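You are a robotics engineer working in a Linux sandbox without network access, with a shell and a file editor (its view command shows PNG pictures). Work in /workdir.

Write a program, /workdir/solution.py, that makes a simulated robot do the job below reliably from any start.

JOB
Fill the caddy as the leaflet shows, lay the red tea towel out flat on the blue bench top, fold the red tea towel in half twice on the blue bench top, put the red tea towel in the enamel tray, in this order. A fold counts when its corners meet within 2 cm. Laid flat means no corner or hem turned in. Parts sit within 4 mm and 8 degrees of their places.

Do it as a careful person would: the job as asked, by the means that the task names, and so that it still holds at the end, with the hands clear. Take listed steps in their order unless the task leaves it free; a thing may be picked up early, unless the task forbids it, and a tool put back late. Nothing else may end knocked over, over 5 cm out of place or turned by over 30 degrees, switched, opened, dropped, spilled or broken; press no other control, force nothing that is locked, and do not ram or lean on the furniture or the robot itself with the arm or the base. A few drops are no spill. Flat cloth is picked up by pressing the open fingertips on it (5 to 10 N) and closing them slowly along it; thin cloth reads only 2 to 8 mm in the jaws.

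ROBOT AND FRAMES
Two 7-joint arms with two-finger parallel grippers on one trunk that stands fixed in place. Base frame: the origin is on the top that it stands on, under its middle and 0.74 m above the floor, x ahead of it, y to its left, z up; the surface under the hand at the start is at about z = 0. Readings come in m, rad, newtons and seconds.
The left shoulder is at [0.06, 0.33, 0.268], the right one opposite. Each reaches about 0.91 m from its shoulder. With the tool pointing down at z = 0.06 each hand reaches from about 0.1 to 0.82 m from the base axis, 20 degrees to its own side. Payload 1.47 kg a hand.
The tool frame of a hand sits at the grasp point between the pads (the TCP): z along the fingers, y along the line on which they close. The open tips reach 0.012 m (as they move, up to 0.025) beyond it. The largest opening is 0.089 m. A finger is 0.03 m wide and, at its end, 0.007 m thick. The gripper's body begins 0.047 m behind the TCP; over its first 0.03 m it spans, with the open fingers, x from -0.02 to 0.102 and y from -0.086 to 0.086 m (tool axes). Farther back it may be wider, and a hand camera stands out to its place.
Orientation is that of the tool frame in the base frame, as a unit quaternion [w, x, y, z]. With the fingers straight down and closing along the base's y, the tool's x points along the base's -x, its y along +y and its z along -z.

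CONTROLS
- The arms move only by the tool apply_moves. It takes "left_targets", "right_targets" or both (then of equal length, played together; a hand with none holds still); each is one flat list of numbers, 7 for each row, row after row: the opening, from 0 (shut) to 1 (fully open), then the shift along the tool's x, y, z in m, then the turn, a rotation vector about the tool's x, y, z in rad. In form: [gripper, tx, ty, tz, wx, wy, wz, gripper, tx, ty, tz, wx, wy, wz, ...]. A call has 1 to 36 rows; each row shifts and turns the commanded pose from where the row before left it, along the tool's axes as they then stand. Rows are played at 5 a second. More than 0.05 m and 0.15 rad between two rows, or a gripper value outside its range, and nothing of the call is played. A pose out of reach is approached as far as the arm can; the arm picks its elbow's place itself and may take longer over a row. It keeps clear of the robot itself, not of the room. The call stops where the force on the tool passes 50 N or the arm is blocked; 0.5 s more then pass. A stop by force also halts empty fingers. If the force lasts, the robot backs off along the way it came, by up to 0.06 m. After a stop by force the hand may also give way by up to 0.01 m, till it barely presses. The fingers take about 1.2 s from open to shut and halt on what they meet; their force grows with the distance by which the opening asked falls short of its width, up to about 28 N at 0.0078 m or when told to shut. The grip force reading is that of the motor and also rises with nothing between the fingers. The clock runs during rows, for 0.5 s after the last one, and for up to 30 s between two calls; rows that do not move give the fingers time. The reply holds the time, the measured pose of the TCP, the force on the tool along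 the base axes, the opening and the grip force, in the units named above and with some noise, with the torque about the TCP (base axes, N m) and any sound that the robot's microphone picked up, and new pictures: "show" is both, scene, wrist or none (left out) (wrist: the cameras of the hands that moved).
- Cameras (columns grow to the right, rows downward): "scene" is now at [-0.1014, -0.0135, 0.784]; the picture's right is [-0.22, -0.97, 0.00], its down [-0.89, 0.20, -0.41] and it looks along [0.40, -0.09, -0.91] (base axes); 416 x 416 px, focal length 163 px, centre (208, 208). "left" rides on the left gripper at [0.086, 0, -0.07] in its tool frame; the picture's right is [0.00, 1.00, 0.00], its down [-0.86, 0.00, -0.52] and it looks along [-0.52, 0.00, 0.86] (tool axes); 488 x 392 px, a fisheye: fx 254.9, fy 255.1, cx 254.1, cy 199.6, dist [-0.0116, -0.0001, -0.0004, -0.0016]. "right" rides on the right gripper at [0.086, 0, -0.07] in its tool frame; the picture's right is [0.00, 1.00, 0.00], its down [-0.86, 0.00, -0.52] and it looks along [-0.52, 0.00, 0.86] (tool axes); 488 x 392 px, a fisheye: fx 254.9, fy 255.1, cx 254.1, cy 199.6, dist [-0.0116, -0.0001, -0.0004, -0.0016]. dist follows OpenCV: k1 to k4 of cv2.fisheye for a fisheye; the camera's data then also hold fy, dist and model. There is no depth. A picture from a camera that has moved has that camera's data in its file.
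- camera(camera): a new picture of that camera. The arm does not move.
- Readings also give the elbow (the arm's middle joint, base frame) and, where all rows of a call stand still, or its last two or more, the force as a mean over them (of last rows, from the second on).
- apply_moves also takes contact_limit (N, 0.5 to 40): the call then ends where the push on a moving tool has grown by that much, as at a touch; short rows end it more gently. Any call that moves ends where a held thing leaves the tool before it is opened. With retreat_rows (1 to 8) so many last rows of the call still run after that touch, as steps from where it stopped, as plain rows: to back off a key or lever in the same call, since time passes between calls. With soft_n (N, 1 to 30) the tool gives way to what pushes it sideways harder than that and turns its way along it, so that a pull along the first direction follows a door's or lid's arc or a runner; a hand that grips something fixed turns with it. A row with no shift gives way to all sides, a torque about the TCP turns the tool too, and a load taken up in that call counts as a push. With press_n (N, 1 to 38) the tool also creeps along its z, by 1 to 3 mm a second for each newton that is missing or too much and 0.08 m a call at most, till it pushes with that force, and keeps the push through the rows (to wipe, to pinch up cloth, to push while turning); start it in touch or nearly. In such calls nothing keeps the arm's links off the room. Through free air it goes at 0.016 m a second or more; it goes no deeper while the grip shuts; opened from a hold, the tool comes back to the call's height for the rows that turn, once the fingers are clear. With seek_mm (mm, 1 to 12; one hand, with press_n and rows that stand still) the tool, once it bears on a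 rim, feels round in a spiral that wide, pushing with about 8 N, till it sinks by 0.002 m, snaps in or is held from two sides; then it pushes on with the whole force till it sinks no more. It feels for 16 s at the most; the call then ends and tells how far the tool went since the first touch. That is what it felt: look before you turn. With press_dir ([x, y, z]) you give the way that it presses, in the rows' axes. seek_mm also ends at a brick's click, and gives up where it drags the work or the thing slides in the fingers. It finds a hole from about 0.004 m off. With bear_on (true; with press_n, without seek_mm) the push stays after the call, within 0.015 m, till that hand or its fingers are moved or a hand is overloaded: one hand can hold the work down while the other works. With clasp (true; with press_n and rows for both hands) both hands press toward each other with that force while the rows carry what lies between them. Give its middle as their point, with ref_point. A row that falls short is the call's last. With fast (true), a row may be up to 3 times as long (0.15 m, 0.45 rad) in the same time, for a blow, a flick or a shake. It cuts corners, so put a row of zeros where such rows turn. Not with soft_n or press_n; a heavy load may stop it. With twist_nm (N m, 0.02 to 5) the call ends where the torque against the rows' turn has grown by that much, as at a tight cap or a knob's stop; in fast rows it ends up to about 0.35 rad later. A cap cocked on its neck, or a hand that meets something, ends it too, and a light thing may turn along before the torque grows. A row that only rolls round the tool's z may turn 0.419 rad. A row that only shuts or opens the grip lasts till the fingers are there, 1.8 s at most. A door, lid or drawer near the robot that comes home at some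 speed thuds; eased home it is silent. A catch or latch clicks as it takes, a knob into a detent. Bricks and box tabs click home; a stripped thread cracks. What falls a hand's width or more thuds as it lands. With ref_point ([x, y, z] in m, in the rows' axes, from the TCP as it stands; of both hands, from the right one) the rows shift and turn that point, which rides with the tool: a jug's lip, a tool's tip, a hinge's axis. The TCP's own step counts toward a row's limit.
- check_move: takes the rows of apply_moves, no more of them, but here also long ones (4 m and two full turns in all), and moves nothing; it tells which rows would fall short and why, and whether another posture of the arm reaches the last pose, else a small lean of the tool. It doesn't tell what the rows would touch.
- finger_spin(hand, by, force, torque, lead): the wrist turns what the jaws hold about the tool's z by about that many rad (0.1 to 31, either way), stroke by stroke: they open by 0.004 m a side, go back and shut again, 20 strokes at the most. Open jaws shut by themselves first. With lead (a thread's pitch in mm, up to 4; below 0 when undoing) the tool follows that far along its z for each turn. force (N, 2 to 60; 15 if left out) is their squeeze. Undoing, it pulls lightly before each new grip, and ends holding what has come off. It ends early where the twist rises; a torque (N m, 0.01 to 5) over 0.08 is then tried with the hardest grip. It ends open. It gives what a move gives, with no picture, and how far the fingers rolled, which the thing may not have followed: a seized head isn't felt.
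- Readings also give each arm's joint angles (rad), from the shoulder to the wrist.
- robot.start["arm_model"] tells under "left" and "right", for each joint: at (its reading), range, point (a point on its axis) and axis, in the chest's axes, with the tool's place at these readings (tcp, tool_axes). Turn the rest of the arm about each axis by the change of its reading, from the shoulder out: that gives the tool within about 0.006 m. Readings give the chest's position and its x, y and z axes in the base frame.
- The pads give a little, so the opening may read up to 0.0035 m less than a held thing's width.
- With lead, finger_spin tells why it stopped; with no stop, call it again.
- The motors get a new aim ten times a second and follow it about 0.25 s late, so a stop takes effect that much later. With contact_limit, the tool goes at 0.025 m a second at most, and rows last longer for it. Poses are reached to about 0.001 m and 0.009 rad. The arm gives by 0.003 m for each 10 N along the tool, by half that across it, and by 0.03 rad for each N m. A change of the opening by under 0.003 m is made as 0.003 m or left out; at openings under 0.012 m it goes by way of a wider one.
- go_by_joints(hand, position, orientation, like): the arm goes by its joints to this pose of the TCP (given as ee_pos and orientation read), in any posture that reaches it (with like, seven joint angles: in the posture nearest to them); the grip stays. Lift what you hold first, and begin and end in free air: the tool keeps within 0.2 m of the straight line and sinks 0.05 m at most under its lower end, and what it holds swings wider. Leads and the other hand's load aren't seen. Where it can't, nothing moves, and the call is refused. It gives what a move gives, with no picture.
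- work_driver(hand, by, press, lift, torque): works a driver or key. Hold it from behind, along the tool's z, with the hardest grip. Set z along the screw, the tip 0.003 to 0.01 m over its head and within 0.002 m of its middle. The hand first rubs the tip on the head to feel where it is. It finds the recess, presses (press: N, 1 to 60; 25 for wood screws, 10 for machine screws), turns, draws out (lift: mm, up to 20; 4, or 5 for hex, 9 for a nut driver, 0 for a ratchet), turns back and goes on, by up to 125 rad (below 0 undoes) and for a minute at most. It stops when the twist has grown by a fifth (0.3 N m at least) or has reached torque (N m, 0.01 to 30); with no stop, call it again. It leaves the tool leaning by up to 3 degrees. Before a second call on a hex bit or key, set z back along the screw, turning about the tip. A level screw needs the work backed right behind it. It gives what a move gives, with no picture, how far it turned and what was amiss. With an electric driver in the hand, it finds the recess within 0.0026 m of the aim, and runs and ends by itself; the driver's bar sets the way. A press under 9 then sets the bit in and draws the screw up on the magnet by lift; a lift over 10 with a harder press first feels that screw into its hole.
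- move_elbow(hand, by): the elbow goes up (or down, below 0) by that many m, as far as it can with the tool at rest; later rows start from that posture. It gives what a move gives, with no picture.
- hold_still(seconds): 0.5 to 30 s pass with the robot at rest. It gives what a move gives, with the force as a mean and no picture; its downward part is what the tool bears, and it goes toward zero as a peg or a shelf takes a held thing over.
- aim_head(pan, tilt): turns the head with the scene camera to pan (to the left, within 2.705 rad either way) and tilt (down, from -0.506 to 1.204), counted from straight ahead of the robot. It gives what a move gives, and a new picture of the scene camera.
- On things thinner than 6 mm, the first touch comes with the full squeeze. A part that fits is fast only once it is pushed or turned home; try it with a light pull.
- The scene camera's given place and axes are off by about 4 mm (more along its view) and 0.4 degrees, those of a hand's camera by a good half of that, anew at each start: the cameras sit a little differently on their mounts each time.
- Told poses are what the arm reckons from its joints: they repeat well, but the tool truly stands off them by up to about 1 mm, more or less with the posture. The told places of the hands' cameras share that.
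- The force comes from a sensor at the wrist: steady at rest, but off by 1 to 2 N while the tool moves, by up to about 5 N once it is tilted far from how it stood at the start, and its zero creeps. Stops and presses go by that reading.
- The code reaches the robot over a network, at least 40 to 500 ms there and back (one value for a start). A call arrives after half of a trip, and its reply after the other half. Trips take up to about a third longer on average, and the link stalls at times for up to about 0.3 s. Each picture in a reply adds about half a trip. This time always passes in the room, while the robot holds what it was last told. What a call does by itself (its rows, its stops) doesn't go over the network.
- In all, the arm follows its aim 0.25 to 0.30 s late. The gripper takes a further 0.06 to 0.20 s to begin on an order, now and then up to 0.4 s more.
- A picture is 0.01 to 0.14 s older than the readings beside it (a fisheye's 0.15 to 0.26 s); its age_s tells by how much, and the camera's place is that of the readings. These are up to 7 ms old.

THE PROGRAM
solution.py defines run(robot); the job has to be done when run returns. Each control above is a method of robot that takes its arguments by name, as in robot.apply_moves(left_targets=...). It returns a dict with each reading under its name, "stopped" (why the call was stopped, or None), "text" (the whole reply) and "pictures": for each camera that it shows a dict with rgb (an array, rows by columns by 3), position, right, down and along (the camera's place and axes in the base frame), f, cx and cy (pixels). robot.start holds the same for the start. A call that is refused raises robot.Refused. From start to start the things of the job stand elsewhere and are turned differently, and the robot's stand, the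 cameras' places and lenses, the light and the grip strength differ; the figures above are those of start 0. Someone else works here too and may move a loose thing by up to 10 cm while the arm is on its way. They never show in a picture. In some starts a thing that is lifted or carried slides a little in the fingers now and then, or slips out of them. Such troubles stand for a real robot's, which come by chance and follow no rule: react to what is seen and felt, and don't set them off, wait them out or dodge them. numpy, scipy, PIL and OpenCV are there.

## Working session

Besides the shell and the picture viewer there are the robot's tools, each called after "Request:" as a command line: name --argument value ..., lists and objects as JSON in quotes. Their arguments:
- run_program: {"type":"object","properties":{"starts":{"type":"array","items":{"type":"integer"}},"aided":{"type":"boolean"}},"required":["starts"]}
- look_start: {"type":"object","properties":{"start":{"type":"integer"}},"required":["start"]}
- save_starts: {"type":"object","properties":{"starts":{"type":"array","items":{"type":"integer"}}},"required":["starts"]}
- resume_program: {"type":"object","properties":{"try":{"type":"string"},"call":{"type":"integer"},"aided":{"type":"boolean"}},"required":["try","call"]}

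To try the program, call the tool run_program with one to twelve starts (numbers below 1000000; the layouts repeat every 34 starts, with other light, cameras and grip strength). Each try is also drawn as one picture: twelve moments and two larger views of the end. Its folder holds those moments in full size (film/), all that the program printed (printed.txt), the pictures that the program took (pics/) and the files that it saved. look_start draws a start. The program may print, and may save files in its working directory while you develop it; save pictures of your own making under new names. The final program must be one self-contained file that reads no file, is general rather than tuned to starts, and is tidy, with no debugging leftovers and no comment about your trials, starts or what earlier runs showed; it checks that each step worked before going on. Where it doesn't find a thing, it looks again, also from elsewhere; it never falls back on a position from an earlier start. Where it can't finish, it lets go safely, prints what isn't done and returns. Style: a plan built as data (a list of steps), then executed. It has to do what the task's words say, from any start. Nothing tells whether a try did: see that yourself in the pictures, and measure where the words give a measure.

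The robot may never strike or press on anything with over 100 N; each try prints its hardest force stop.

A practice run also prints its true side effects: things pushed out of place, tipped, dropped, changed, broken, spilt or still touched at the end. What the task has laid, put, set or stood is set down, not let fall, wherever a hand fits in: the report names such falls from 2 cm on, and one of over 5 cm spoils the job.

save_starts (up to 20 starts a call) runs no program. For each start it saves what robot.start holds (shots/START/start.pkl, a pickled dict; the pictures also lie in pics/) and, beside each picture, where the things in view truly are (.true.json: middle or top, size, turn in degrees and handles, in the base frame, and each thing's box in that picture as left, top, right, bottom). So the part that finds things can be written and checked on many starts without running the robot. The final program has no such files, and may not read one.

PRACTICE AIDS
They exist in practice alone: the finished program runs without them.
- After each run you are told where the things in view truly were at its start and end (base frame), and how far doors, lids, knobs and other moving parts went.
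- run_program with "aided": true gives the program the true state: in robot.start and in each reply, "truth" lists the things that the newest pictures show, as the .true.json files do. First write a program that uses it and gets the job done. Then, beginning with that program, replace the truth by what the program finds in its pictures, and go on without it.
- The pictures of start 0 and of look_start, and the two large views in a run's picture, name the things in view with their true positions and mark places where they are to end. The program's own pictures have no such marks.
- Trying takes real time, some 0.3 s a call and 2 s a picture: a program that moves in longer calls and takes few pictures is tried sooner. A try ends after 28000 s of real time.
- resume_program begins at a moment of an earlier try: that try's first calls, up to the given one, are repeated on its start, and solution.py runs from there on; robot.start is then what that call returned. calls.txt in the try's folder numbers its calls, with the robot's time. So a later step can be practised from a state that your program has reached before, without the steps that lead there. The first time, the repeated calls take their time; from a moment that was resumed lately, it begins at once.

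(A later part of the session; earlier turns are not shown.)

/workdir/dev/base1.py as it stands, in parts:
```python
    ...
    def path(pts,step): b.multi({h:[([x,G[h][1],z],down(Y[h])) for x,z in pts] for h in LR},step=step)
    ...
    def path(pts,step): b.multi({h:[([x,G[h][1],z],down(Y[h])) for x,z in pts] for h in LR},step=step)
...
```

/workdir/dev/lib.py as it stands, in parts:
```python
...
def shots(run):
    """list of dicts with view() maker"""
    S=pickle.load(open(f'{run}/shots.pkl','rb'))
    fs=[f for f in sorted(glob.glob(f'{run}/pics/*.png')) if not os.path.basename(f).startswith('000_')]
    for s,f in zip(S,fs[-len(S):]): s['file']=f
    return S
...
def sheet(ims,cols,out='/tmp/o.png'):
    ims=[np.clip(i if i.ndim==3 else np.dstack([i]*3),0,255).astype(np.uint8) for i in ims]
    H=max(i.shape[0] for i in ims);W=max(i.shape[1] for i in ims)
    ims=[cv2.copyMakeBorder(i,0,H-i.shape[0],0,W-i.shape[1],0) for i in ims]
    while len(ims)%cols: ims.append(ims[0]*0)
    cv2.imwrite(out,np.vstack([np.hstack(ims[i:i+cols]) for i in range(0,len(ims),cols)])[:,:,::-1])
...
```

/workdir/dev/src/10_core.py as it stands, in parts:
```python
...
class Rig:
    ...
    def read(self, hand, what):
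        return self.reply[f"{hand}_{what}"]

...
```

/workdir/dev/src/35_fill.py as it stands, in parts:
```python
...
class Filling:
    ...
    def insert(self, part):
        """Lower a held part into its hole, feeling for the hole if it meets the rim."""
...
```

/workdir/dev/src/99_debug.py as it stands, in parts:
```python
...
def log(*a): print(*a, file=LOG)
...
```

```bash
cd /workdir; for s in 401 404 403; do echo == $s; awk '/STEP fold the towel in half call/{p=1} /STEP turn the folded/{p=0} p' runs/112_start$s/log.txt | grep -E "TOWEL|SEEN|BELOW|GRIP|SHORT|pic" | cut -c1-220; done
```

```text
== 401
SHORT [46. 45.]
  #186 pic 35 right
  #188 pic 36 right
TOWEL fold the towel in half  [[620, -79, -8], [307, -82, 1], [304, -537, 1], [619, -532, 0]] open 0.99 top 0.005 gaps 01 313 32 315 | 03 453 12 455 02 556 13 547
  SEEN True [ 0.4575 -0.315 ] 0.0 [0.317 0.47 ] [[613, -85], [308, -82], [305, -534], [613, -532]]
SHORT [-1.  2.]
GRIP [0.0036, 0.002]
  #194 pic 37 right
TOWEL fold the towel in half scooped [[598, -88, 20], [321, -75, 1], [305, -532, 1], [602, -527, 33]] open 0.96 top 0.033 gaps 01 277 32 298 | 03 439 12 457 02 532 13 533
GRIP [0.0032, 0.002]
  #196 pic 38 left
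BELOW [ 0.306 -0.081] [ 0.319 -0.077]
TOWEL fold the towel in half  [[398, -90, 101], [318, -76, 1], [307, -532, 1], [394, -538, 114]] open 0.5 top 0.12 gaps 01 128 32 142 | 03 448 12 456 02 462 13 481
  #197 pic 39 right
BELOW [ 0.303 -0.536] [ 0.307 -0.53 ]
TOWEL fold the towel in half  [[398, -90, 101], [318, -76, 1], [307, -532, 1], [394, -538, 114]] open 0.5 top 0.12 gaps 01 128 32 142 | 03 448 12 456 02 462 13 481
GRIP [0.0032, 0.002]
  #199 pic 40 right
TOWEL fold the towel in half landed [[351, -85, 25], [308, -83, 1], [307, -530, 1], [330, -538, 37]] open 0.49 top 0.043 gaps 01 49 32 43 | 03 453 12 447 02 447 13 456
  #206 pic 41 right
TOWEL fold the towel in half  [[295, -84, 13], [309, -80, 1], [306, -526, 1], [300, -528, 2]] open 0.52 top 0.018 gaps 01 18 32 6 | 03 444 12 446 02 442 13 448
  SEEN True [ 0.3775 -0.3121] 1.5 [0.1631 0.4792] [[442, -78], [290, -76], [304, -526], [462, -548]]
== 404
SHORT [47. 46.]
  #204 pic 39 right
  #206 pic 40 right
TOWEL fold the towel in half  [[619, -78, -8], [307, -80, 1], [307, -537, 2], [620, -529, 0]] open 1.0 top 0.005 gaps 01 312 32 313 | 03 451 12 457 02 555 13 547
  SEEN True [ 0.4562 -0.3155] 0.5 [0.3187 0.4734] [[607, -78], [305, -82], [307, -537], [615, -528]]
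SHORT [-1. -1.]
GRIP [0.0021, 0.0021]
  #212 pic 41 right
TOWEL fold the towel in half scooped [[603, -88, 40], [315, -76, 1], [307, -535, 2], [604, -524, 34]] open 0.97 top 0.04 gaps 01 290 32 298 | 03 436 12 459 02 537 13 534
GRIP [0.0021, 0.0021]
  #214 pic 42 left
BELOW [ 0.3039 -0.0802] [ 0.316 -0.082]
TOWEL fold the towel in half  [[395, -89, 123], [315, -77, 1], [310, -535, 2], [396, -538, 116]] open 0.52 top 0.123 gaps 01 146 32 142 | 03 449 12 458 02 469 13 481
  #215 pic 43 right
BELOW [ 0.3041 -0.5382] [ 0.308 -0.533]
TOWEL fold the towel in half  [[395, -89, 123], [315, -77, 1], [310, -535, 2], [396, -538, 115]] open 0.52 top 0.123 gaps 01 146 32 142 | 03 449 12 458 02 469 13 481
GRIP [0.0021, 0.0021]
  #217 pic 44 right
TOWEL fold the towel in half landed [[343, -91, 46], [319, -77, 1], [309, -536, 2], [333, -541, 39]] open 0.51 top 0.046 gaps 01 52 32 44 | 03 450 12 459 02 448 13 465
  #224 pic 45 right
TOWEL fold the towel in half  [[304, -84, 1], [319, -77, 1], [309, -535, 1], [307, -539, 3]] open 0.52 top 0.017 gaps 01 16 32 4 | 03 455 12 458 02 451 13 462
  SEEN True [ 0.3818 -0.3151] 1.0 [0.1611 0.478 ] [[454, -81], [305, -86], [311, -538], [468, -549]]
== 403
SHORT [46. 48.]
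  #179 pic 30 right
TOWEL fold the towel in half  [[618, -79, -7], [305, -84, 1], [310, -537, 16], [621, -535, -1]] open 1.0 top 0.016 gaps 01 313 32 311 | 03 456 12 453 02 552 13 550
  SEEN True [ 0.459  -0.3125] 0.0 [0.316 0.463] [[612, -86], [308, -84], [302, -541], [615, -532]]
SHORT [-1.  1.]
GRIP [0.002, 0.002]
  #185 pic 31 right
TOWEL fold the towel in half scooped [[601, -87, 35], [305, -84, 1], [310, -537, 16], [603, -529, 34]] open 0.98 top 0.035 gaps 01 297 32 293 | 03 442 12 453 02 536 13 536
GRIP [0.002, 0.002]
  #187 pic 32 left
BELOW [ 0.305 -0.084] [ 0.304 -0.084]
TOWEL fold the towel in half  [[395, -89, 117], [306, -86, 1], [307, -538, 15], [394, -545, 117]] open 0.52 top 0.121 gaps 01 146 32 134 | 03 456 12 452 02 468 13 481
  #188 pic 33 right
BELOW [ 0.303 -0.542] [ 0.304 -0.54 ]
TOWEL fold the towel in half  [[395, -89, 117], [306, -86, 1], [307, -538, 15], [394, -545, 117]] open 0.52 top 0.121 gaps 01 146 32 134 | 03 456 12 452 02 468 13 481
GRIP [0.002, 0.002]
  #190 pic 34 right
TOWEL fold the towel in half landed [[333, -88, 40], [306, -86, 1], [306, -538, 15], [330, -546, 39]] open 0.51 top 0.043 gaps 01 47 32 34 | 03 458 12 452 02 451 13 462
  #197 pic 35 right
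TOWEL fold the towel in half  [[309, -84, 3], [306, -86, 1], [303, -540, 7], [305, -542, 9]] open 0.51 top 0.016 gaps 01 4 32 3 | 03 458 12 454 02 456 13 456
  SEEN True [ 0.3814 -0.3186] -1.0 [0.1602 0.471 ] [[461, -90], [312, -84], [304, -540], [453, -553]]
```

```bash
cd /workdir; cat dev/f9.py; cat > dev/g1.py <<'E'
import sys,re,glob,ast,numpy as np
rows=[]
for run in sys.argv[1].split(','):
  for d in sorted(glob.glob('runs/%s_start*'%run)):
    try: L=open(d+'/log.txt').read().split('\n')
    except: continue
    T=[(i,l) for i,l in enumerate(L) if l.startswith('TOWEL fold the towel in half ') and 'again' not in l]
    sc=[k for k,(i,l) in enumerate(T) if 'scooped' in l]; la=[k for k,(i,l) in enumerate(T) if 'landed' in l]
    if not sc or not la: continue
    C=lambda l: np.array(ast.literal_eval(re.search(r'\[\[.*?\]\]',l).group()))
    s=sc[-1]; a=la[-1]
    before=C(T[s-1][1]) if s else None
    if before is None: continue
    S=C(T[s][1]); M=C(T[s+1][1]); A=C(T[a][1]); E=C(T[a+1][1])
    B=[np.array([float(x) for x in re.findall(r'-?\d+\.?\d*',l)])*1000 for l in L[T[s][0]:T[a][0]] if l.startswith('BELOW')]
    # which true index is which
    xs=before[:,0]; near=np.argsort(xs)[:2]; far=np.argsort(xs)[2:]
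    out=d[5:].replace('_start',':')
    for h,(sgn,b) in enumerate(zip((1,-1),B)):
        n=near[np.argmax(sgn*before[near,1])]; f=far[np.argmax(sgn*before[far,1])]
        out+=' | %s drag %3d %3d %3d %3d seen %3d  sc z %2d x %3d  err %3d %3d z %2d  vs aim %3d'%('LR'[h],S[n,0]-before[n,0],M[n,0]-before[n,0],A[n,0]-before[n,0],E[n,0]-before[n,0],b[2]-b[0],S[f,2],S[f,0]-before[f,0],E[f,0]-E[n,0],E[f,1]-E[n,1],E[f,2],E[f,0]-(b[2] if np.hypot(*(b[2:]-b[:2]))>12 else b[0]))
    print(out)
E
ls runs | sed 's/_start.*//' | uniq -c | tail -25 | tr '\n' ' '; python3 dev/g1.py 100,101,102,103,104,105,106,107,108,109,110,111,112
```

```text
# top-minus-low after fold 2 and in the tray (fold-2 frame), and seen sizes
import sys,re,glob,ast,numpy as np
from scipy.spatial.distance import pdist
R=[]
for d in sorted(sum([glob.glob('/workdir/runs/%s_start*'%r) for r in sys.argv[1:]],[])):
    L=open(d+'/log.txt').read()
    T=lambda tag:[np.array(ast.literal_eval(m)) for m in re.findall(r'TOWEL %s  (\[\[.*?\]\])'%tag,L)]
    S=lambda tag:[1000*np.array(m.split(),float) for m in re.findall(r'TOWEL %s  .*\n  SEEN \S+ \[.*?\] \S+ \[(.*?)\]'%tag,L)]
    a,b,c=T('fold the towel in half'),T('fold the towel in half again'),T('put the towel in the tray')
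    if not c: continue
    a,b,c=a[-1],b[-1],c[-1]; e=lambda x:(x[2:].mean(0)-x[:2].mean(0))[:2]
    r=np.hstack([(a[0]-a[1])[:2],(a[3]-a[2])[:2],e(b),(b[2]-b[3])[:2],(b[0]-b[1])[:2],-e(c),-(c[2]-c[3])[:2],-(c[0]-c[1])[:2],pdist(b).max(),pdist(c).max(),S('fold the towel in half')[-1],S('fold the towel in half again')[-1],S('put the towel in the tray')[-1]]); R.append(r)
    F=lambda r:'f1 %3.0f %3.0f,%3.0f %3.0f | f2 e %3.0f %3.0f top %3.0f %3.0f low %3.0f %3.0f | end e %3.0f %3.0f top %3.0f %3.0f low %3.0f %3.0f | gap %3.0f %3.0f | %3.0f %3.0f, %3.0f %3.0f, %3.0f %3.0f'%tuple(r)
    print('%8s'%d.split('/')[-1].replace('_start',':'),F(r))
print('    mean',F(np.mean(R,0))); print('     std',F(np.std(R,0)))
     12 088      12 089      12 090       1 091      12 092      12 093       2 094       1 095       1 096       1 097       1 098       1 099       1 100       1 101       1 102       1 103      12 104       1 105       1 106       1 107       1 108       1 109       1 110       1 111      12 112 104:1025 | L drag  -1   1   1   1 seen   3  sc z 30 x -17  err   2   0 z  3  vs aim   3 | R drag   3   2   2   2 seen   3  sc z 34 x -14  err   0   2 z  3  vs aim   1
104:1026 | L drag   2   3   6   6 seen   3  sc z 33 x -12  err  -1  -2 z  3  vs aim   3 | R drag   4   1   1   1 seen   3  sc z 32 x -14  err   2  -1 z  2  vs aim   2
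104:1035 | L drag   1   1   1   1 seen   1  sc z 35 x -13  err   5   6 z  3  vs aim   4 | R drag   3   3   3   3 seen   4  sc z 35 x -16  err  -2   5 z  3  vs aim   1
104:1040 | L drag   0   2   5   5 seen   4  sc z 33 x -16  err  -2  -1 z  2  vs aim   3 | R drag   0  -3  -4  -8 seen  -2  sc z 35 x -19  err   1  -3 z  2  vs aim   0
104:1041 | L drag   1   2   3   2 seen  -1  sc z 35 x -13  err   2   3 z  2  vs aim   2 | R drag   3   2   0   0 seen   4  sc z 32 x -15  err   5   2 z  3  vs aim   4
104:313 | L drag   0   0   0   0 seen   2  sc z 32 x -16  err   3   3 z  2  vs aim   3 | R drag   0   0   0   0 seen   2  sc z 35 x -17  err  -1   3 z  3  vs aim   0
104:314 | L drag   2   2   2   2 seen   1  sc z 32 x -11  err   5   4 z  4  vs aim   4 | R drag   1   4   4   4 seen  10  sc z 37 x -16  err  -7   5 z  2  vs aim   2
104:318 | L drag   0   1   1   0 seen  -2  sc z 37 x -14  err   0   2 z  3  vs aim   1 | R drag   2   4   4   4 seen   7  sc z 34 x -16  err  -3   1 z  2  vs aim   3
104:329 | L drag   0   1   2   2 seen  -2  sc z 33 x -13  err   0   1 z  2  vs aim   0 | R drag   0   2   0 -10 seen  10  sc z 37 x -16  err  -4   1 z  2  vs aim   0
112:310 | L drag   0   1   1   1 seen   2  sc z 28 x -19  err   2  -2 z  3  vs aim   6 | R drag   1  -1  -1  -2 seen  -1  sc z 33 x -18  err   1  -2 z  2  vs aim   1
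112:400 | L drag   1   2   2   2 seen   1  sc z 34 x -14  err  -2  -2 z  3  vs aim  -1 | R drag   3   1   1  -9 seen   2  sc z 34 x -15  err   2   0 z  3  vs aim  -4
112:401 | L drag  14  11   1   2 seen  13  sc z 20 x -22  err -14  -4 z 13  vs aim -24 | R drag   1   3   3   2 seen   4  sc z 33 x -17  err  -6  -2 z  2  vs aim  -3
112:402 | L drag   1   1   1   1 seen  -2  sc z 32 x -13  err   6   2 z  2  vs aim   6 | R drag   3   6   6   5 seen  10  sc z 34 x -15  err  -5   3 z  2  vs aim   2
112:403 | L drag   0   1   1   1 seen  -1  sc z 35 x -17  err   3   2 z  3  vs aim   4 | R drag   0  -3  -4  -7 seen   1  sc z 34 x -18  err   2  -2 z  9  vs aim   2
112:404 | L drag   8   8  12  12 seen  12  sc z 40 x -16  err -15  -7 z  1  vs aim -12 | R drag   0   3   2   2 seen   3  sc z 34 x -16  err  -2  -4 z  3  vs aim   2
112:405 | L drag   3   4   4   4 seen   0  sc z 28 x -13  err   7   1 z  2  vs aim   6 | R drag   6   5   5   5 seen   3  sc z 33 x -12  err   0   3 z  3  vs aim   0
112:406 | L drag   1   1   1   1 seen   0  sc z 36 x -13  err   0   3 z  3  vs aim   0 | R drag   1   4   3   2 seen   6  sc z 35 x -15  err  -4   3 z  2  vs aim   1
112:407 | L drag   0   0   0   0 seen   1  sc z 34 x -17  err   5   1 z  4  vs aim   5 | R drag   0   0  -2  -2 seen   2  sc z 29 x -19  err   6   1 z  3  vs aim   6
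112:408 | L drag   3   3   2   2 seen   5  sc z 29 x -11  err   7   0 z  2  vs aim   7 | R drag   5   6   4   4 seen   6  sc z 30 x -13  err   2   3 z  3  vs aim   4
112:409 | L drag   2   2   1   1 seen  -3  sc z 31 x -14  err   8   2 z  3  vs aim   5 | R drag   1   2   2   2 seen   5  sc z 33 x -16  err   1   3 z  3  vs aim   5
112:410 | L drag   1   2   2   1 seen   6  sc z 32 x -13  err   6   2 z  2  vs aim   5 | R drag   4   5   4   4 seen   6  sc z 33 x -14  err   0   3 z  3  vs aim   3
```

```bash
cd /workdir; cat dev/lib.py; ls runs/112_start401/pics | head -50 | tail -15
```

```text
import glob,pickle,os,sys
_src=''.join(open(f).read() for f in sorted(glob.glob('/workdir/dev/src/[1-8]*.py')))
exec(compile(_src,'solution_src','exec'))
np.set_printoptions(precision=4, suppress=True, linewidth=200)
def start_of(l): return pickle.load(open(f'/workdir/shots/{l}/start.pkl','rb'))
TR=pickle.load(open('/workdir/dev/truth.pkl','rb'))
import json
def shots(run):
    """list of dicts with view() maker"""
    S=pickle.load(open(f'{run}/shots.pkl','rb'))
    fs=[f for f in sorted(glob.glob(f'{run}/pics/*.png')) if not os.path.basename(f).startswith('000_')]
    for s,f in zip(S,fs[-len(S):]): s['file']=f
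    return S
def view_of(s,mount=np.zeros(6)):
    j=json.load(open(s['file'].replace('.png','.json'))); j['rgb']=cv2.imread(s['file'])[:,:,::-1].copy()
    h=s['cam']; st=s['state']; w,x,y,z=st[h+'_orientation']
    return View(j,mount,Pose(np.array(st[h+'_ee_pos']),Rotation.from_quat([x,y,z,w]).as_matrix(),st[h+'_gripper_width']))
def sheet(ims,cols,out='/tmp/o.png'):
    ims=[np.clip(i if i.ndim==3 else np.dstack([i]*3),0,255).astype(np.uint8) for i in ims]
    H=max(i.shape[0] for i in ims);W=max(i.shape[1] for i in ims)
    ims=[cv2.copyMakeBorder(i,0,H-i.shape[0],0,W-i.shape[1],0) for i in ims]
    while len(ims)%cols: ims.append(ims[0]*0)
    cv2.imwrite(out,np.vstack([np.hstack(ims[i:i+cols]) for i in range(0,len(ims),cols)])[:,:,::-1])
def log(*a): pass
def error(*a): pass
TAG=['']
def note(*a): pass
082_right.png
086_right.json
086_right.png
092_right.json
092_right.png
099_right.json
099_right.png
103_right.json
103_right.png
109_right.json
109_right.png
116_right.json
116_right.png
119_right.json
119_right.png
```

```bash
cd /workdir; cat > /tmp/a.py <<'E'
import sys; sys.path.insert(0,'dev')
from lib import *
ims=[]
for r,idx in ((401,(36,37,38,41)),(404,(40,41,42,45)),(403,(30,31,32,35))):
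    S=shots('runs/112_start%d'%r)
    for i in idx: ims.append(cv2.imread(S[i]['file'])[:,:,::-1])
sheet(ims,4)
E
python3 /tmp/a.py; for s in 401 404 403; do echo == $s; awk '/STEP fold the towel in half call/{p=1} /STEP turn the folded/{p=0} p' runs/112_start$s/log.txt | grep -B14 "scooped" | grep -E " l |>>|ASIDE" | cut -c1-220; done
```

```text
== 401
  #189 go_by l [0.5781, -0.1112, 0.1305] F [0.4, -0.3, 0.2] w 0.0 20.9 t 363.9 elb [0.23 0.19 0.47]
  #191 apply l [0.5759, -0.1041, 0.0032] F [0.7, 0.2, 0.2] w 0.088 0.1 t 369.3 elb [0.31 0.19 0.34]
  #192 apply l [0.5636, -0.1037, 0.0405] F [0.4, -0.3, -0.1] w 0.088 0.0 t 373.7 elb [0.3  0.19 0.38]
  #193 apply l [0.6027, -0.0988, 0.0351] F [-0.2, -0.7, 1.3] w 0.0036 8.6 t 376.5 elb [0.31 0.19 0.35]
== 404
  #207 go_by l [0.5768, -0.1101, 0.1297] F [0.0, -0.7, -0.2] w 0.0 22.5 t 411.5 elb [0.23 0.19 0.47]
  #209 apply l [0.5733, -0.1041, 0.003] F [0.5, -0.2, 0.4] w 0.0879 0.1 t 417.6 elb [0.31 0.19 0.35]
  #210 apply l [0.5617, -0.1033, 0.0404] F [0.4, -0.3, 0.5] w 0.0879 0.1 t 421.9 elb [0.3  0.19 0.38]
  #211 apply l [0.601, -0.0987, 0.0354] F [0.4, -0.6, 1.8] w 0.0021 27.5 t 424.9 elb [0.31 0.19 0.36]
== 403
  #180 go_by l [0.5783, -0.1149, 0.1302] F [0.1, 0.3, -0.2] w 0.0 22.3 t 348.2 elb [0.23 0.19 0.47]
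  #182 apply l [0.575, -0.1057, 0.0024] F [0.2, 0.3, -0.3] w 0.0884 0.1 t 353.9 elb [0.31 0.19 0.34]
  #183 apply l [0.5628, -0.106, 0.0416] F [0.5, 0.5, -0.6] w 0.0884 0.0 t 358.3 elb [0.3  0.19 0.38]
  #184 apply l [0.6015, -0.101, 0.0351] F [-0.2, 0.1, -0.4] w 0.002 27.7 t 361.1 elb [0.31 0.19 0.35]
```

View /tmp/o.png

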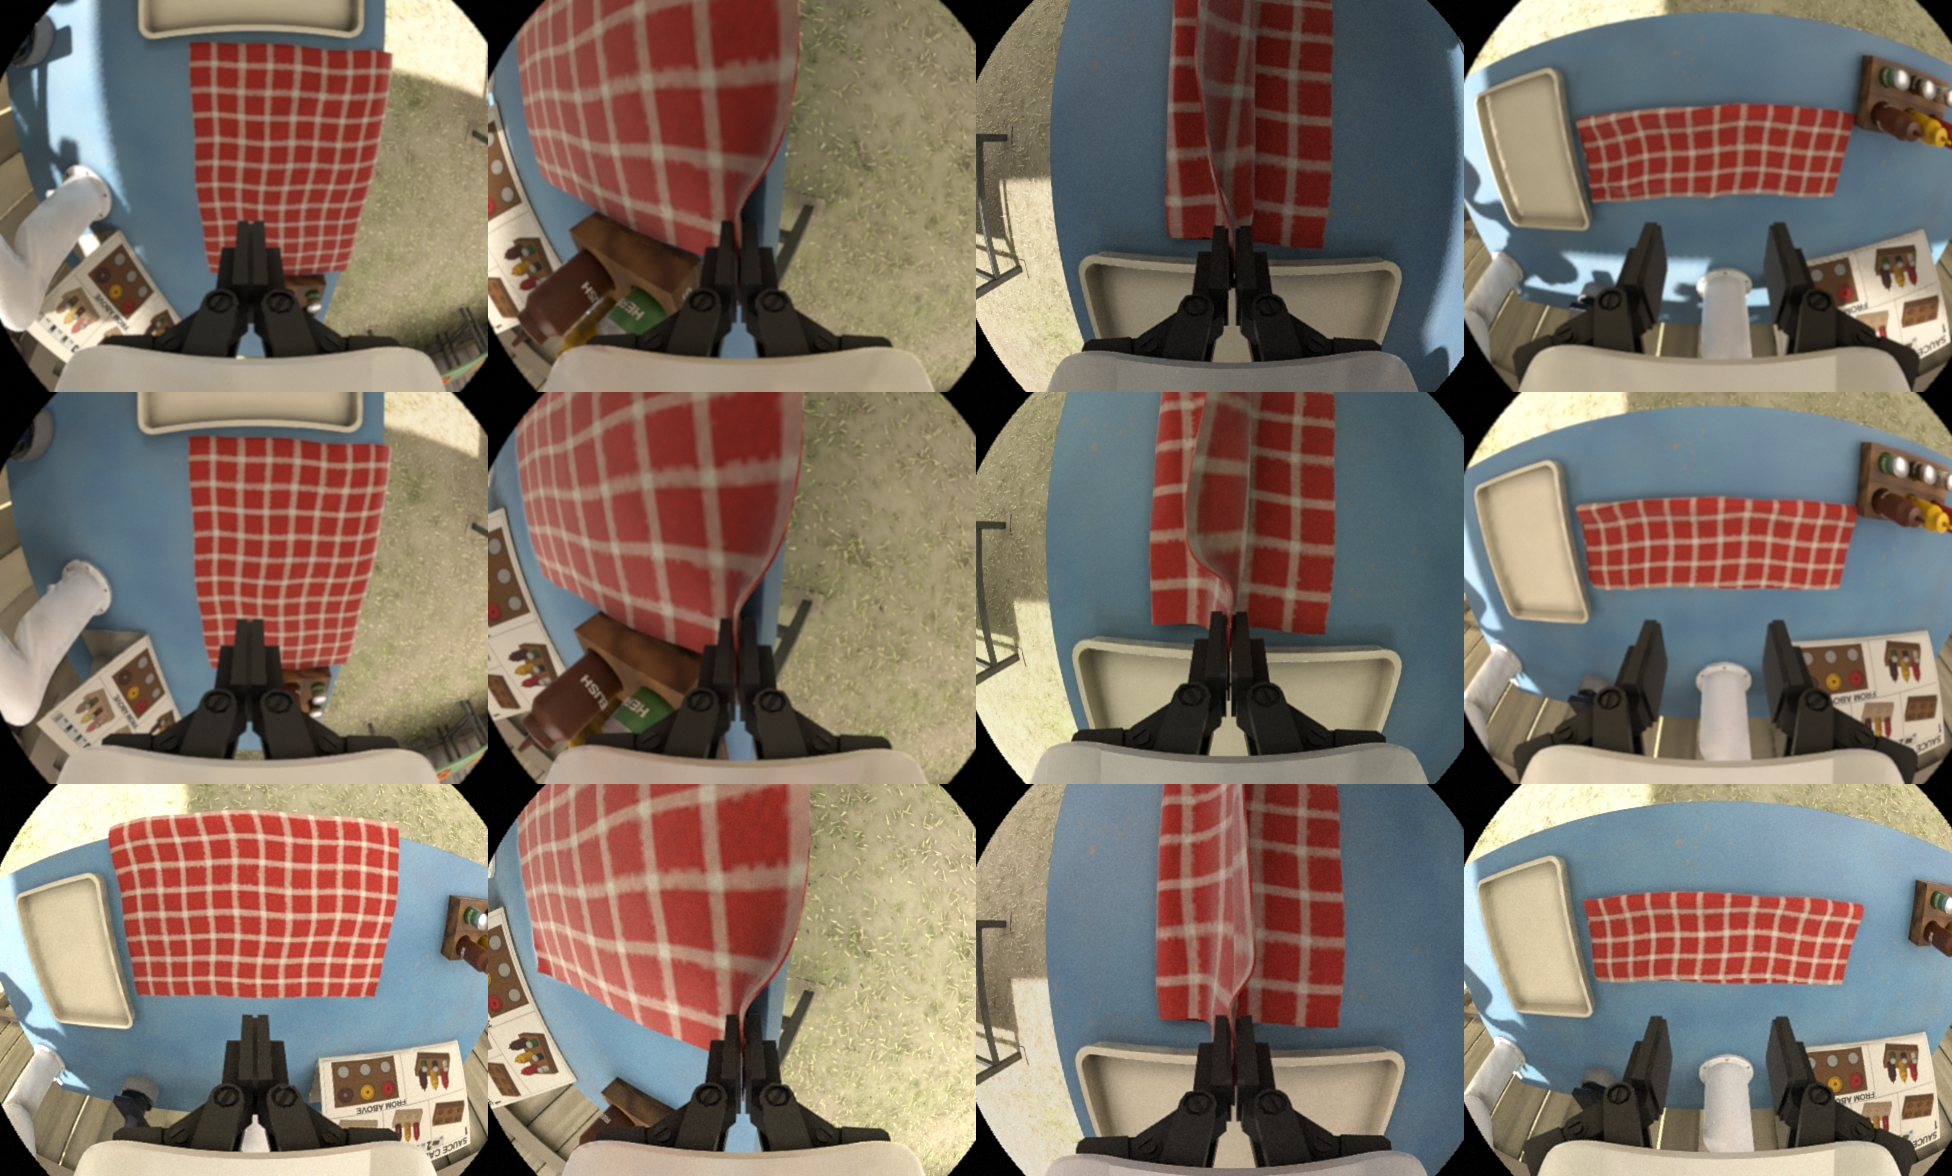

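```bash
cd /workdir; python3 dev/g1.py 086,087,088,089,090,092 | awk '{print}' | cut -c1-190; grep -h -A3 "SHORT" runs/{088,089,090,092,104,112}_start*/log.txt | head -0; for r in 088 089 090 092 104 112; do for d in runs/${r}_start*; do echo -n "$(basename $d | sed 's/_start/:/') "; awk '/STEP fold the towel in half call/{p=1} /STEP turn the folded/{p=0} p' $d/log.txt | grep GRIP | head -1 | tr -d '\n' | sed 's/GRIP//'; echo -n "  "; done; done
```

```text
088:35 | L drag   1   1   6   5 seen   4  sc z 31 x -15  err   5  -3 z  3  vs aim  10 | R drag   3   3   0  -1 seen   2  sc z 30 x -10  err   7   1 z  3  vs aim   5
088:36 | L drag   2   1   1   1 seen   3  sc z 31 x -15  err  11   2 z  2  vs aim  11 | R drag   0   3   0   0 seen   4  sc z 28 x -16  err   8   3 z  3  vs aim   9
088:40 | L drag   3   3   4   4 seen   3  sc z 33 x -12  err   5  -1 z  3  vs aim   7 | R drag   5   4   3   3 seen   3  sc z 30 x -12  err   1   3 z  3  vs aim   4
088:41 | L drag   5   5   7   7 seen   4  sc z 30 x -11  err   9  -6 z  3  vs aim  12 | R drag   7   7   1   1 seen   5  sc z 27 x -10  err  14   0 z  3  vs aim  11
088:45 | L drag   4   7  11  11 seen   4  sc z 31 x -12  err   3  -8 z  3  vs aim  11 | R drag   3  -2  -4  -7 seen  -1  sc z 32 x -13  err   5   2 z  3  vs aim   1
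088:49 | L drag   0   2   1   1 seen   8  sc z 31 x -15  err   5  -7 z  3  vs aim   5 | R drag   7   5   1   1 seen   2  sc z 30 x -10  err   9   2 z  3  vs aim   5
088:57 | L drag   3   7   5   6 seen  11  sc z 34 x -13  err  -8 -11 z  2  vs aim  -3 | R drag   0  -3  -4 -15 seen   2  sc z 34 x -12  err   5  -4 z  2  vs aim  -3
088:59 | L drag   4   4   3   3 seen  -3  sc z 26 x -15  err   9   0 z  3  vs aim   8 | R drag   4   4   4   4 seen   4  sc z 30 x -11  err   5   5 z  3  vs aim   7
088:60 | L drag   2   2   2   2 seen  -2  sc z 33 x -15  err   5   0 z  5  vs aim   5 | R drag   2   1   1   0 seen   2  sc z 34 x -15  err  -1   4 z  3  vs aim   3
088:64 | L drag   5   5  12   4 seen   7  sc z 31 x -12  err  -1  -4 z  4  vs aim  -1 | R drag   7   7   7   6 seen   6  sc z 30 x -11  err   5   2 z  3  vs aim   7
088:65 | L drag   4   5  11  11 seen   4  sc z 29 x -12  err   2  -7 z  3  vs aim  10 | R drag   3   1  -3  -3 seen   1  sc z 32 x -14  err   7   4 z  3  vs aim   4
088:67 | L drag   1   1   2   2 seen   2  sc z 32 x -14  err   7  -1 z  3  vs aim   9 | R drag   0   0  -3  -3 seen  -2  sc z 26 x -10  err  18  -2 z  2  vs aim  12
089:207 | L drag  -1  -2  -2  -3 seen   4  sc z 26 x -19  err   7   6 z  3  vs aim   4 | R drag   3   3   2   2 seen   3  sc z 32 x -14  err  -3   4 z  3  vs aim  -1
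089:211 | L drag   2   2   2   2 seen   1  sc z 31 x -12  err   4   5 z  2  vs aim   4 | R drag   5   5   5   5 seen   6  sc z 33 x -12  err  -6   5 z  2  vs aim  -1
089:212 | L drag   3   4   8   8 seen   3  sc z 33 x -13  err  -1  -1 z  2  vs aim   6 | R drag   3   3   3   0 seen   6  sc z 33 x -12  err  -7  -1 z  2  vs aim  -2
089:221 | L drag  -1   0   0   0 seen   0  sc z 26 x -19  err   8   8 z  3  vs aim   6 | R drag   4   3   3   3 seen   2  sc z 30 x -13  err  -2   6 z  3  vs aim  -1
089:232 | L drag   1   1   1   0 seen   0  sc z 21 x  -8  err  13   4 z  3  vs aim   8 | R drag   5   5   5   3 seen   6  sc z 31 x -10  err  -5   8 z  3  vs aim  -4
089:243 | L drag   2   3   3   3 seen   3  sc z 32 x -14  err   2   3 z  2  vs aim   4 | R drag   3   4   2   2 seen   6  sc z 31 x -13  err  -5   5 z  3  vs aim  -1
089:49 | L drag   1   2   3   2 seen   6  sc z 25 x -12  err   7   4 z  6  vs aim   6 | R drag   6   5   4   4 seen   5  sc z 31 x -10  err  -2   4 z  3  vs aim   0
089:57 | L drag   4   4   4   4 seen   5  sc z 30 x -11  err   5   3 z  2  vs aim   5 | R drag   5   4   4   3 seen   5  sc z 32 x -13  err  -4   3 z  2  vs aim  -1
089:64 | L drag   2   2   2   2 seen   7  sc z 32 x -12  err   4   3 z  3  vs aim   4 | R drag   6   6   5   5 seen   6  sc z 29 x -11  err  -3   4 z  2  vs aim  -1
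089:67 | L drag   5   5   5   5 seen  -1  sc z 26 x -10  err  10   6 z  3  vs aim   9 | R drag   5   5   4   4 seen   5  sc z 31 x -12  err  -4   6 z  3  vs aim   0
089:69 | L drag   1   2   4   3 seen   2  sc z 36 x -14  err  -2   1 z  3  vs aim   2 | R drag   1   0  -2  -2 seen   4  sc z 34 x -16  err  -5   0 z  3  vs aim  -2
090:206 | L drag   5   5   5   4 seen   3  sc z 31 x -12  err   3  -2 z  3  vs aim   3 | R drag   7   7   7   6 seen   6  sc z 28 x  -8  err   0   0 z  3  vs aim   3
090:232 | L drag   5   5   5   4 seen   2  sc z 26 x  -8  err   5  -3 z  3  vs aim   3 | R drag   5   4   3  -1 seen   3  sc z 28 x -10  err   7  -1 z  3  vs aim   2
090:306 | L drag  12  12  12  12 seen  10  sc z 34 x -10  err -15  -9 z  4  vs aim  -7 | R drag   4   3   3   3 seen   5  sc z 32 x -13  err   1  -2 z  2  vs aim   3
090:309 | L drag   4   6   6   6 seen   5  sc z 37 x -13  err  -6  -8 z  3  vs aim  -1 | R drag   5   1   1   1 seen  -1  sc z 30 x -12  err   6  -1 z  3  vs aim   4
090:310 | L drag  13  13  13  13 seen  12  sc z 21 x -24  err -24 -14 z 11  vs aim -21 | R drag   5   3   2   2 seen   2  sc z 33 x -12  err   1 -11 z  3  vs aim   2
090:312 | L drag   6   6   6   6 seen   8  sc z 38 x  -9  err  -2  -5 z  4  vs aim   2 | R drag   5   4   3   3 seen   4  sc z 30 x -11  err   0   2 z  3  vs aim   2
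090:316 | L drag  13  12  12  12 seen  12  sc z 12 x -18  err  -4  -5 z 16  vs aim  -7 | R drag   4   4   3   3 seen   6  sc z 32 x -12  err  -1  -4 z  3  vs aim   3
090:318 | L drag  15  15  16  16 seen  11  sc z 17 x -19  err  -1  -1 z 17  vs aim   3 | R drag   4   4   4   3 seen   5  sc z 32 x -13  err  -4   1 z  2  vs aim   0
090:320 | L drag   9  10  10  10 seen   8  sc z 34 x -11  err -23  -9 z  4  vs aim -14 | R drag   1  -2  -3  -5 seen   0  sc z 32 x -15  err   3  -8 z  2  vs aim   2
090:322 | L drag   3   3   3   3 seen   1  sc z 27 x -11  err   7   3 z  4  vs aim   6 | R drag   5   3   2   2 seen   2  sc z 30 x -12  err   2   4 z  3  vs aim   1
090:324 | L drag  12  11  11  11 seen   9  sc z 31 x -11  err  -7  -2 z  8  vs aim   1 | R drag   4   3   2   2 seen   3  sc z 33 x -14  err   0   0 z  3  vs aim   2
090:67 | L drag   4   6   9   9 seen   3  sc z 27 x -12  err  -1  -1 z  3  vs aim   4 | R drag   3  -2  -3  -3 seen   0  sc z 32 x -15  err   4   0 z  3  vs aim   2
092:306 | L drag   3   3   3   3 seen   3  sc z 31 x -12  err   7   2 z  3  vs aim   7 | R drag   3   5   5   5 seen   8  sc z 33 x -14  err  -3   4 z  3  vs aim   3
092:307 | L drag   0   1   3   3 seen   1  sc z 31 x -13  err   0   1 z  3  vs aim   1 | R drag   1   2   2   2 seen   4  sc z 35 x -16  err  -4   0 z  2  vs aim   1
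092:310 | L drag   0   0   0   0 seen  -1  sc z 34 x -17  err   2   0 z  2  vs aim   4 | R drag   4   4   4   3 seen   3  sc z 33 x -14  err   2  -1 z  2  vs aim   4
092:313 | L drag   0   1   1   1 seen   3  sc z 33 x -14  err   0  -2 z  3  vs aim   2 | R drag   2   2   1   1 seen   2  sc z 35 x -16  err  -1   1 z  2  vs aim   0
092:314 | L drag   3   3   3   3 seen  -1  sc z 30 x -10  err   7   4 z  3  vs aim   5 | R drag   3   4   4   4 seen   8  sc z 36 x -14  err  -7   3 z  2  vs aim   1
092:316 | L drag   1   1   2   2 seen   4  sc z 34 x -14  err  -1   1 z  3  vs aim   0 | R drag   2   2   2   2 seen   3  sc z 34 x -16  err  -1   2 z  3  vs aim   1
092:318 | L drag   0   0   0   0 seen  -1  sc z 33 x -16  err   2   1 z  2  vs aim   3 | R drag   0  -2  -4  -6 seen   2  sc z 36 x -20  err   0  -3 z  3  vs aim   1
092:320 | L drag   3   4   4   4 seen   2  sc z 36 x -13  err  -4  -4 z  5  vs aim   0 | R drag   2   2   2   1 seen   1  sc z 33 x -16  err   2  -2 z  2  vs aim   2
092:322 | L drag   4   5   5   5 seen   2  sc z 32 x -10  err   2   2 z  3  vs aim   2 | R drag   5   5   4   3 seen   4  sc z 32 x -13  err   3   2 z  3  vs aim   2
092:324 | L drag   2   3   3   3 seen   2  sc z 37 x -13  err  -4   0 z  3  vs aim  -1 | R drag   0  -4  -4  -5 seen   2  sc z 37 x -18  err  -4  -3 z  2  vs aim   0
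092:329 | L drag   0   2   2   2 seen  -1  sc z 30 x -15  err   2   3 z  3  vs aim   3 | R drag   3   3   3   3 seen   5  sc z 34 x -14  err  -3   1 z  2  vs aim   1
092:333 | L drag   1   3   3   3 seen   4  sc z 35 x -12  err  -1   0 z  3  vs aim   1 | R drag   3   5   4   5 seen   5  sc z 33 x -14  err   1  -1 z  3  vs aim   3
088:35  [0.0021, 0.0021]  088:36  [0.0019, 0.0019]  088:40  [0.0021, 0.0021]  088:41  [0.002, 0.002]  088:45  [0.0019, 0.0019]  088:49  [0.0019, 0.0019]  088:57  [0.002, 0.002]  088:59  [0.0019, 0.0019]  088:60  [0.0019, 0.0019]  088:64  [0.0019, 0.0019]  088:65  [0.002, 0.002]  088:67  [0.002, 0.0016]  089:206  [0.0, 0.002]  089:207  [0.0019, 0.0019]  089:211  [0.002, 0.002]  089:212  [0.002, 0.002]  089:221  [0.002, 0.002]  089:232  [0.002, 0.002]  089:243  [0.0019, 0.0019]  089:49  [0.0019, 0.0019]  089:57  [0.002, 0.002]  089:64  [0.0019, 0.0019]  089:67  [0.002, 0.002]  089:69  [0.002, 0.002]  090:206  [0.002, 0.002]  090:232  [0.002, 0.002]  090:306  [0.0023, 0.002]  090:309  [0.002, 0.002]  090:310  [0.0109, 0.0021]  090:312  [0.002, 0.002]  090:316  [0.0029, 0.0019]  090:318  [0.0023, 0.0021]  090:320  [0.0029, 0.0022]  090:322  [0.0019, 0.0019]  090:324  [0.0024, 0.002]  090:67  [0.002, 0.002]  092:306  [0.002, 0.002]  092:307  [0.002, 0.002]  092:310  [0.0021, 0.0021]  092:313  [0.002, 0.002]  092:314  [0.002, 0.002]  092:316  [0.0019, 0.0019]  092:318  [0.0021, 0.0021]  092:320  [0.0022, 0.0022]  092:322  [0.0019, 0.0019]  092:324  [0.002, 0.002]  092:329  [0.002, 0.002]  092:333  [0.002, 0.002]  104:1025  [0.002, 0.002]  104:1026  [0.0021, 0.0021]  104:1031   104:1035  [0.002, 0.002]  104:1040  [0.0021, 0.0021]  104:1041  [0.0019, 0.0019]  104:310   104:313  [0.002, 0.002]  104:314  [0.002, 0.002]  104:318  [0.0021, 0.0021]  104:329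  [0.002, 0.002]  104:333   112:310  [0.0021, 0.0021]  112:400  [0.002, 0.002]  112:401  [0.0036, 0.002]  112:402  [0.002, 0.002]  112:403  [0.002, 0.002]  112:404  [0.0021, 0.0021]  112:405  [0.002, 0.002]  112:406  [0.0019, 0.0019]  112:407  [0.0021, 0.0021]  112:408  [0.002, 0.002]  112:409  [0.0021, 0.0021]  112:410  [0.0019, 0.0019]  
```

```bash
cd /workdir; for r in 090 092 104 112; do for d in runs/${r}_start*; do echo -n "$(basename $d | sed 's/_start/:/') "; awk '/STEP fold the towel in half call/{p=1} /STEP turn the folded/{p=0} p' $d/log.txt | grep -B14 -m1 scooped | grep "apply l" | tail -3 | sed -E 's/.*apply l //; s/ w .*//; s/,//g' | tr '\n' ' '; python3 dev/g1.py $r 2>/dev/null | grep "^$(basename $d | sed 's/_start/:/') " | sed -E 's/.*L drag *(-?[0-9]+).*\| R.*/ drag \1/' | tr -d '\n'; echo; done; done; diff <(sed -n '/def scoop/,/def check_grip/p' dev/src_088/45_fold.py) <(sed -n '/def scoop/,/def check_grip/p' dev/src/45_fold.py)
```

```text
090:206 [0.5759 -0.1048 0.0113] F [-0.1 0.5 -0.2] [0.5624 -0.1047 0.0384] F [0.0 0.4 -0.3] [0.6032 -0.0999 0.0358] F [-0.4 0.3 -0.2]  drag 5
090:232 [0.5772 -0.1085 0.0127] F [-0.6 0.9 0.6] [0.5652 -0.1073 0.0384] F [-0.3 0.8 0.3] [0.6061 -0.1031 0.036] F [-0.4 0.2 0.3]  drag 5
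090:306 [0.5755 -0.1086 0.0121] F [0.1 -0.2 0.4] [0.5648 -0.1059 0.0382] F [0.3 -0.3 0.4] [0.605 -0.1014 0.0356] F [-0.2 -0.1 0.4]  drag 12
090:309 [0.5748 -0.1004 0.0112] F [-0.1 0.7 -0.6] [0.5609 -0.0994 0.0391] F [-0.2 0.6 -0.5] [0.601 -0.094 0.0361] F [-0.2 0.4 -0.6]  drag 4
090:310 [0.5738 -0.1073 0.0118] F [0.2 0.8 -0.2] [0.5616 -0.1067 0.0388] F [-0.3 0.7 -0.2] [0.6016 -0.1013 0.0356] F [-0.3 1.0 -0.2]  drag 13
090:312 [0.5767 -0.01 0.0096] F [-0.3 0.0 0.0] [0.5652 -0.0095 0.0397] F [-0.4 0.0 -0.5] [0.6045 -0.0046 0.035] F [-0.3 0.0 0.1]  drag 6
090:316 [0.5754 -0.1064 0.0132] F [0.0 -0.1 0.3] [0.5626 -0.1071 0.0374] F [-0.1 0.1 0.3] [0.6035 -0.1026 0.0354] F [0.1 0.2 1.1]  drag 13
090:318 [0.5733 -0.1067 0.0122] F [0.4 -0.2 0.3] [0.5602 -0.1086 0.0379] F [0.5 -0.3 0.1] [0.6004 -0.1037 0.0357] F [0.1 -0.5 2.2]  drag 15
090:320 [0.5749 -0.1078 0.0121] F [0.4 0.4 -0.2] [0.5626 -0.1066 0.0377] F [0.4 0.3 -0.5] [0.6036 -0.101 0.0346] F [0.3 0.1 -0.1]  drag 9
090:322 [0.5775 -0.0084 0.0088] F [0.2 -0.1 -1.7] [0.5665 -0.008 0.0398] F [0.1 -0.3 -1.6] [0.606 -0.0031 0.0356] F [-0.1 -0.3 -1.6]  drag 3
090:324 [0.5748 -0.1071 0.0122] F [-0.9 -0.9 -1.2] [0.5631 -0.1066 0.0372] F [-1.2 -1.0 -1.3] [0.6041 -0.1023 0.0357] F [-1.4 -1.3 -1.1]  drag 12
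090:67 [0.528 -0.0497 0.0088] F [0.5 -1.2 0.5] [0.5149 -0.049 0.0396] F [0.6 -1.0 0.3] [0.5543 -0.0436 0.0354] F [0.6 -1.3 0.4]  drag 4
092:306 [0.5769 -0.1091 0.0032] F [0.2 -0.3 0.5] [0.5651 -0.1097 0.0411] F [0.2 -0.2 0.2] [0.6042 -0.1045 0.0342] F [0.1 -0.4 0.7]  drag 3
092:307 [0.5751 -0.0444 0.0026] F [0.0 0.0 -0.4] [0.5635 -0.0429 0.0396] F [0.3 0.3 -0.1] [0.6028 -0.0386 0.0334] F [0.1 -0.2 -0.1]  drag 0
092:310 [0.5723 -0.1075 0.0017] F [-0.3 0.9 -0.6] [0.5609 -0.1087 0.0422] F [-0.3 1.0 -0.2] [0.6004 -0.1037 0.0359] F [-0.1 0.5 -0.4]  drag 0
092:313 [0.5257 -0.1076 0.0027] F [0.2 0.2 0.4] [0.5146 -0.1078 0.0406] F [0.3 0.2 -0.1] [0.5531 -0.1036 0.0351] F [0.3 0.0 0.5]  drag 0
092:314 [0.5779 -0.0558 0.0041] F [0.0 -0.3 0.0] [0.5658 -0.0563 0.0398] F [0.0 -0.1 0.1] [0.6054 -0.0513 0.0344] F [0.1 -0.1 -0.2]  drag 3
092:316 [0.5758 -0.1084 0.0031] F [-0.1 0.1 0.3] [0.5642 -0.1069 0.0405] F [-0.1 0.0 0.4] [0.6029 -0.1016 0.0341] F [-0.1 -0.2 0.6]  drag 1
092:318 [0.5759 -0.1089 0.0028] F [0.5 0.0 0.2] [0.5638 -0.1099 0.0412] F [0.7 -0.2 0.1] [0.6031 -0.1041 0.0342] F [0.7 0.2 0.4]  drag 0
092:320 [0.5769 -0.1055 0.0031] F [0.4 0.4 -0.2] [0.5637 -0.1068 0.0393] F [0.6 0.2 -0.2] [0.6025 -0.1015 0.034] F [0.3 0.4 -0.1]  drag 3
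092:322 [0.5805 -0.0044 0.0037] F [0.2 -0.9 -1.7] [0.5673 -0.0035 0.0392] F [0.0 -0.2 -1.8] [0.6067 0.0017 0.0341] F [-0.3 -0.4 -1.7]  drag 4
092:324 [0.5759 -0.1079 0.0032] F [-1.3 -1.2 -1.3] [0.5636 -0.109 0.0402] F [-1.1 -1.2 -1.3] [0.603 -0.1033 0.0345] F [-1.3 -1.3 -1.2]  drag 2
092:329 [0.5262 -0.0583 0.0031] F [0.6 -0.5 0.3] [0.5113 -0.0574 0.0396] F [0.7 -0.1 0.5] [0.5501 -0.0522 0.034] F [0.3 -0.3 0.4]  drag 0
092:333 [0.5768 -0.1041 0.0026] F [0.2 0.2 -1.6] [0.5654 -0.103 0.0398] F [0.1 0.3 -1.6] [0.6036 -0.0982 0.0337] F [0.3 0.3 -1.5]  drag 1
104:1025 [0.5759 -0.0593 0.0025] F [-0.3 0.3 -0.4] [0.5618 -0.0588 0.0405] F [-0.5 0.2 -0.2] [0.6009 -0.0537 0.0347] F [-0.9 0.0 0.1]  drag -1
104:1026 [0.5764 -0.0085 0.0032] F [0.5 -0.1 0.2] [0.5643 -0.0072 0.0414] F [0.3 -0.4 0.1] [0.6036 -0.0022 0.0349] F [0.2 -0.2 0.3]  drag 2
104:1031 
104:1035 [0.5752 -0.1061 0.003] F [0.5 -0.4 -0.6] [0.5616 -0.1067 0.041] F [0.5 -0.1 0.0] [0.6003 -0.1008 0.0341] F [0.2 -0.2 -0.4]  drag 1
104:1040 [0.5742 -0.1078 0.0019] F [0.6 0.3 0.5] [0.5627 -0.1068 0.0413] F [-0.1 0.5 0.3] [0.602 -0.1012 0.0345] F [0.4 0.3 0.9]  drag 0
104:1041 [0.5765 -0.1128 0.0024] F [-0.6 0.1 -0.1] [0.5635 -0.1107 0.0401] F [-0.6 0.5 0.2] [0.6029 -0.106 0.0352] F [-0.4 0.0 0.0]  drag 1
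104:310 
104:313 [0.5265 -0.1076 0.0026] F [0.7 0.2 0.1] [0.5127 -0.1081 0.0407] F [0.7 0.4 0.6] [0.5518 -0.1027 0.0345] F [0.0 -0.5 0.0]  drag 0
104:314 [0.5795 -0.0549 0.0033] F [0.1 -0.3 0.1] [0.5672 -0.0555 0.0406] F [0.1 -0.4 0.3] [0.6056 -0.051 0.034] F [0.2 -0.2 -0.1]  drag 2
104:318 [0.5749 -0.1092 0.0026] F [0.3 -0.2 0.0] [0.5619 -0.108 0.0397] F [0.6 0.2 0.2] [0.6007 -0.1033 0.0346] F [0.5 0.0 0.2]  drag 0
104:329 [0.5268 -0.0597 0.0031] F [0.6 -0.4 0.5] [0.5143 -0.0621 0.0408] F [0.8 -0.5 0.2] [0.5534 -0.0566 0.0346] F [0.6 -0.3 0.2]  drag 0
104:333 
112:310 [0.5737 -0.1095 0.002] F [-0.1 1.0 0.0] [0.5601 -0.1105 0.0401] F [0.0 0.7 -0.1] [0.5993 -0.1044 0.0346] F [-0.1 0.8 -0.1]  drag 0
112:400 [0.5777 -0.1096 0.0047] F [0.3 0.4 -0.3] [0.5642 -0.1105 0.0401] F [0.1 0.4 -0.1] [0.6033 -0.1052 0.0336] F [0.0 0.2 0.1]  drag 1
112:401 [0.5759 -0.1041 0.0032] F [0.7 0.2 0.2] [0.5636 -0.1037 0.0405] F [0.4 -0.3 -0.1] [0.6027 -0.0988 0.0351] F [-0.2 -0.7 1.3]  drag 14
112:402 [0.5767 -0.1066 0.0026] F [0.0 0.1 -0.1] [0.566 -0.1056 0.0407] F [0.0 0.1 0.0] [0.605 -0.101 0.0353] F [0.0 0.2 0.1]  drag 1
112:403 [0.575 -0.1057 0.0024] F [0.2 0.3 -0.3] [0.5628 -0.106 0.0416] F [0.5 0.5 -0.6] [0.6015 -0.101 0.0351] F [-0.2 0.1 -0.4]  drag 0
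112:404 [0.5733 -0.1041 0.003] F [0.5 -0.2 0.4] [0.5617 -0.1033 0.0404] F [0.4 -0.3 0.5] [0.601 -0.0987 0.0354] F [0.4 -0.6 1.8]  drag 8
112:405 [0.5801 -0.005 0.0032] F [0.0 1.0 -0.1] [0.5685 -0.0052 0.0408] F [0.1 1.0 0.0] [0.6073 0.0001 0.0345] F [-0.4 1.0 0.4]  drag 3
112:406 [0.5758 -0.1057 0.0031] F [0.4 0.6 0.4] [0.5633 -0.1056 0.0408] F [0.6 0.5 0.7] [0.6033 -0.1001 0.0351] F [0.2 -0.1 0.4]  drag 1
112:407 [0.5252 -0.0493 0.0018] F [0.0 -1.0 -0.3] [0.5135 -0.0503 0.0412] F [0.3 -0.6 0.0] [0.551 -0.0457 0.0355] F [0.0 -0.8 0.2]  drag 0
112:408 [0.5785 -0.107 0.003] F [-0.7 -1.1 -0.6] [0.565 -0.1063 0.0401] F [-0.6 -0.9 -0.4] [0.6042 -0.1017 0.0342] F [-0.6 -0.9 -0.4]  drag 3
112:409 [0.5773 -0.0489 0.0033] F [0.7 -0.1 -0.7] [0.5648 -0.0489 0.0401] F [0.6 -0.1 -0.9] [0.6038 -0.0434 0.034] F [0.5 -0.2 -0.7]  drag 2
112:410 [0.5773 -0.0996 0.0014] F [1.6 -0.5 -0.1] [0.5657 -0.1013 0.042] F [1.4 -0.3 -0.3] [0.6046 -0.0962 0.0369] F [1.1 -0.3 0.3]  drag 1
6c6,7
<             low = max(0.005 - 0.085 * np.sin(rad(lean)), -0.034)
---
>             holding = partial(self.holding, hand, ahead, point - depth * ahead, tilt=tilt)
>             low = max(0.005 - 0.088 * abs(holding(lean)[2, 1]), -0.034)     # the other finger stays over the cloth
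9c10
<             widths = [0.085] * len(way) + [*np.linspace(0.085, 0.014, 9), 0, 0]
---
>             widths = [0.088] * len(way) + [*np.linspace(0.085, 0.014, 9), 0, 0]
11c12
<             paths[hand] = self.aside(*(by_finger(vec(point + out * ahead, z), self.holding(hand, ahead, point - depth * ahead, angle, tilt), width, ahead)
---
>             paths[hand] = self.aside(*(by_finger(vec(point + out * ahead, z), holding(angle), width, ahead)
```

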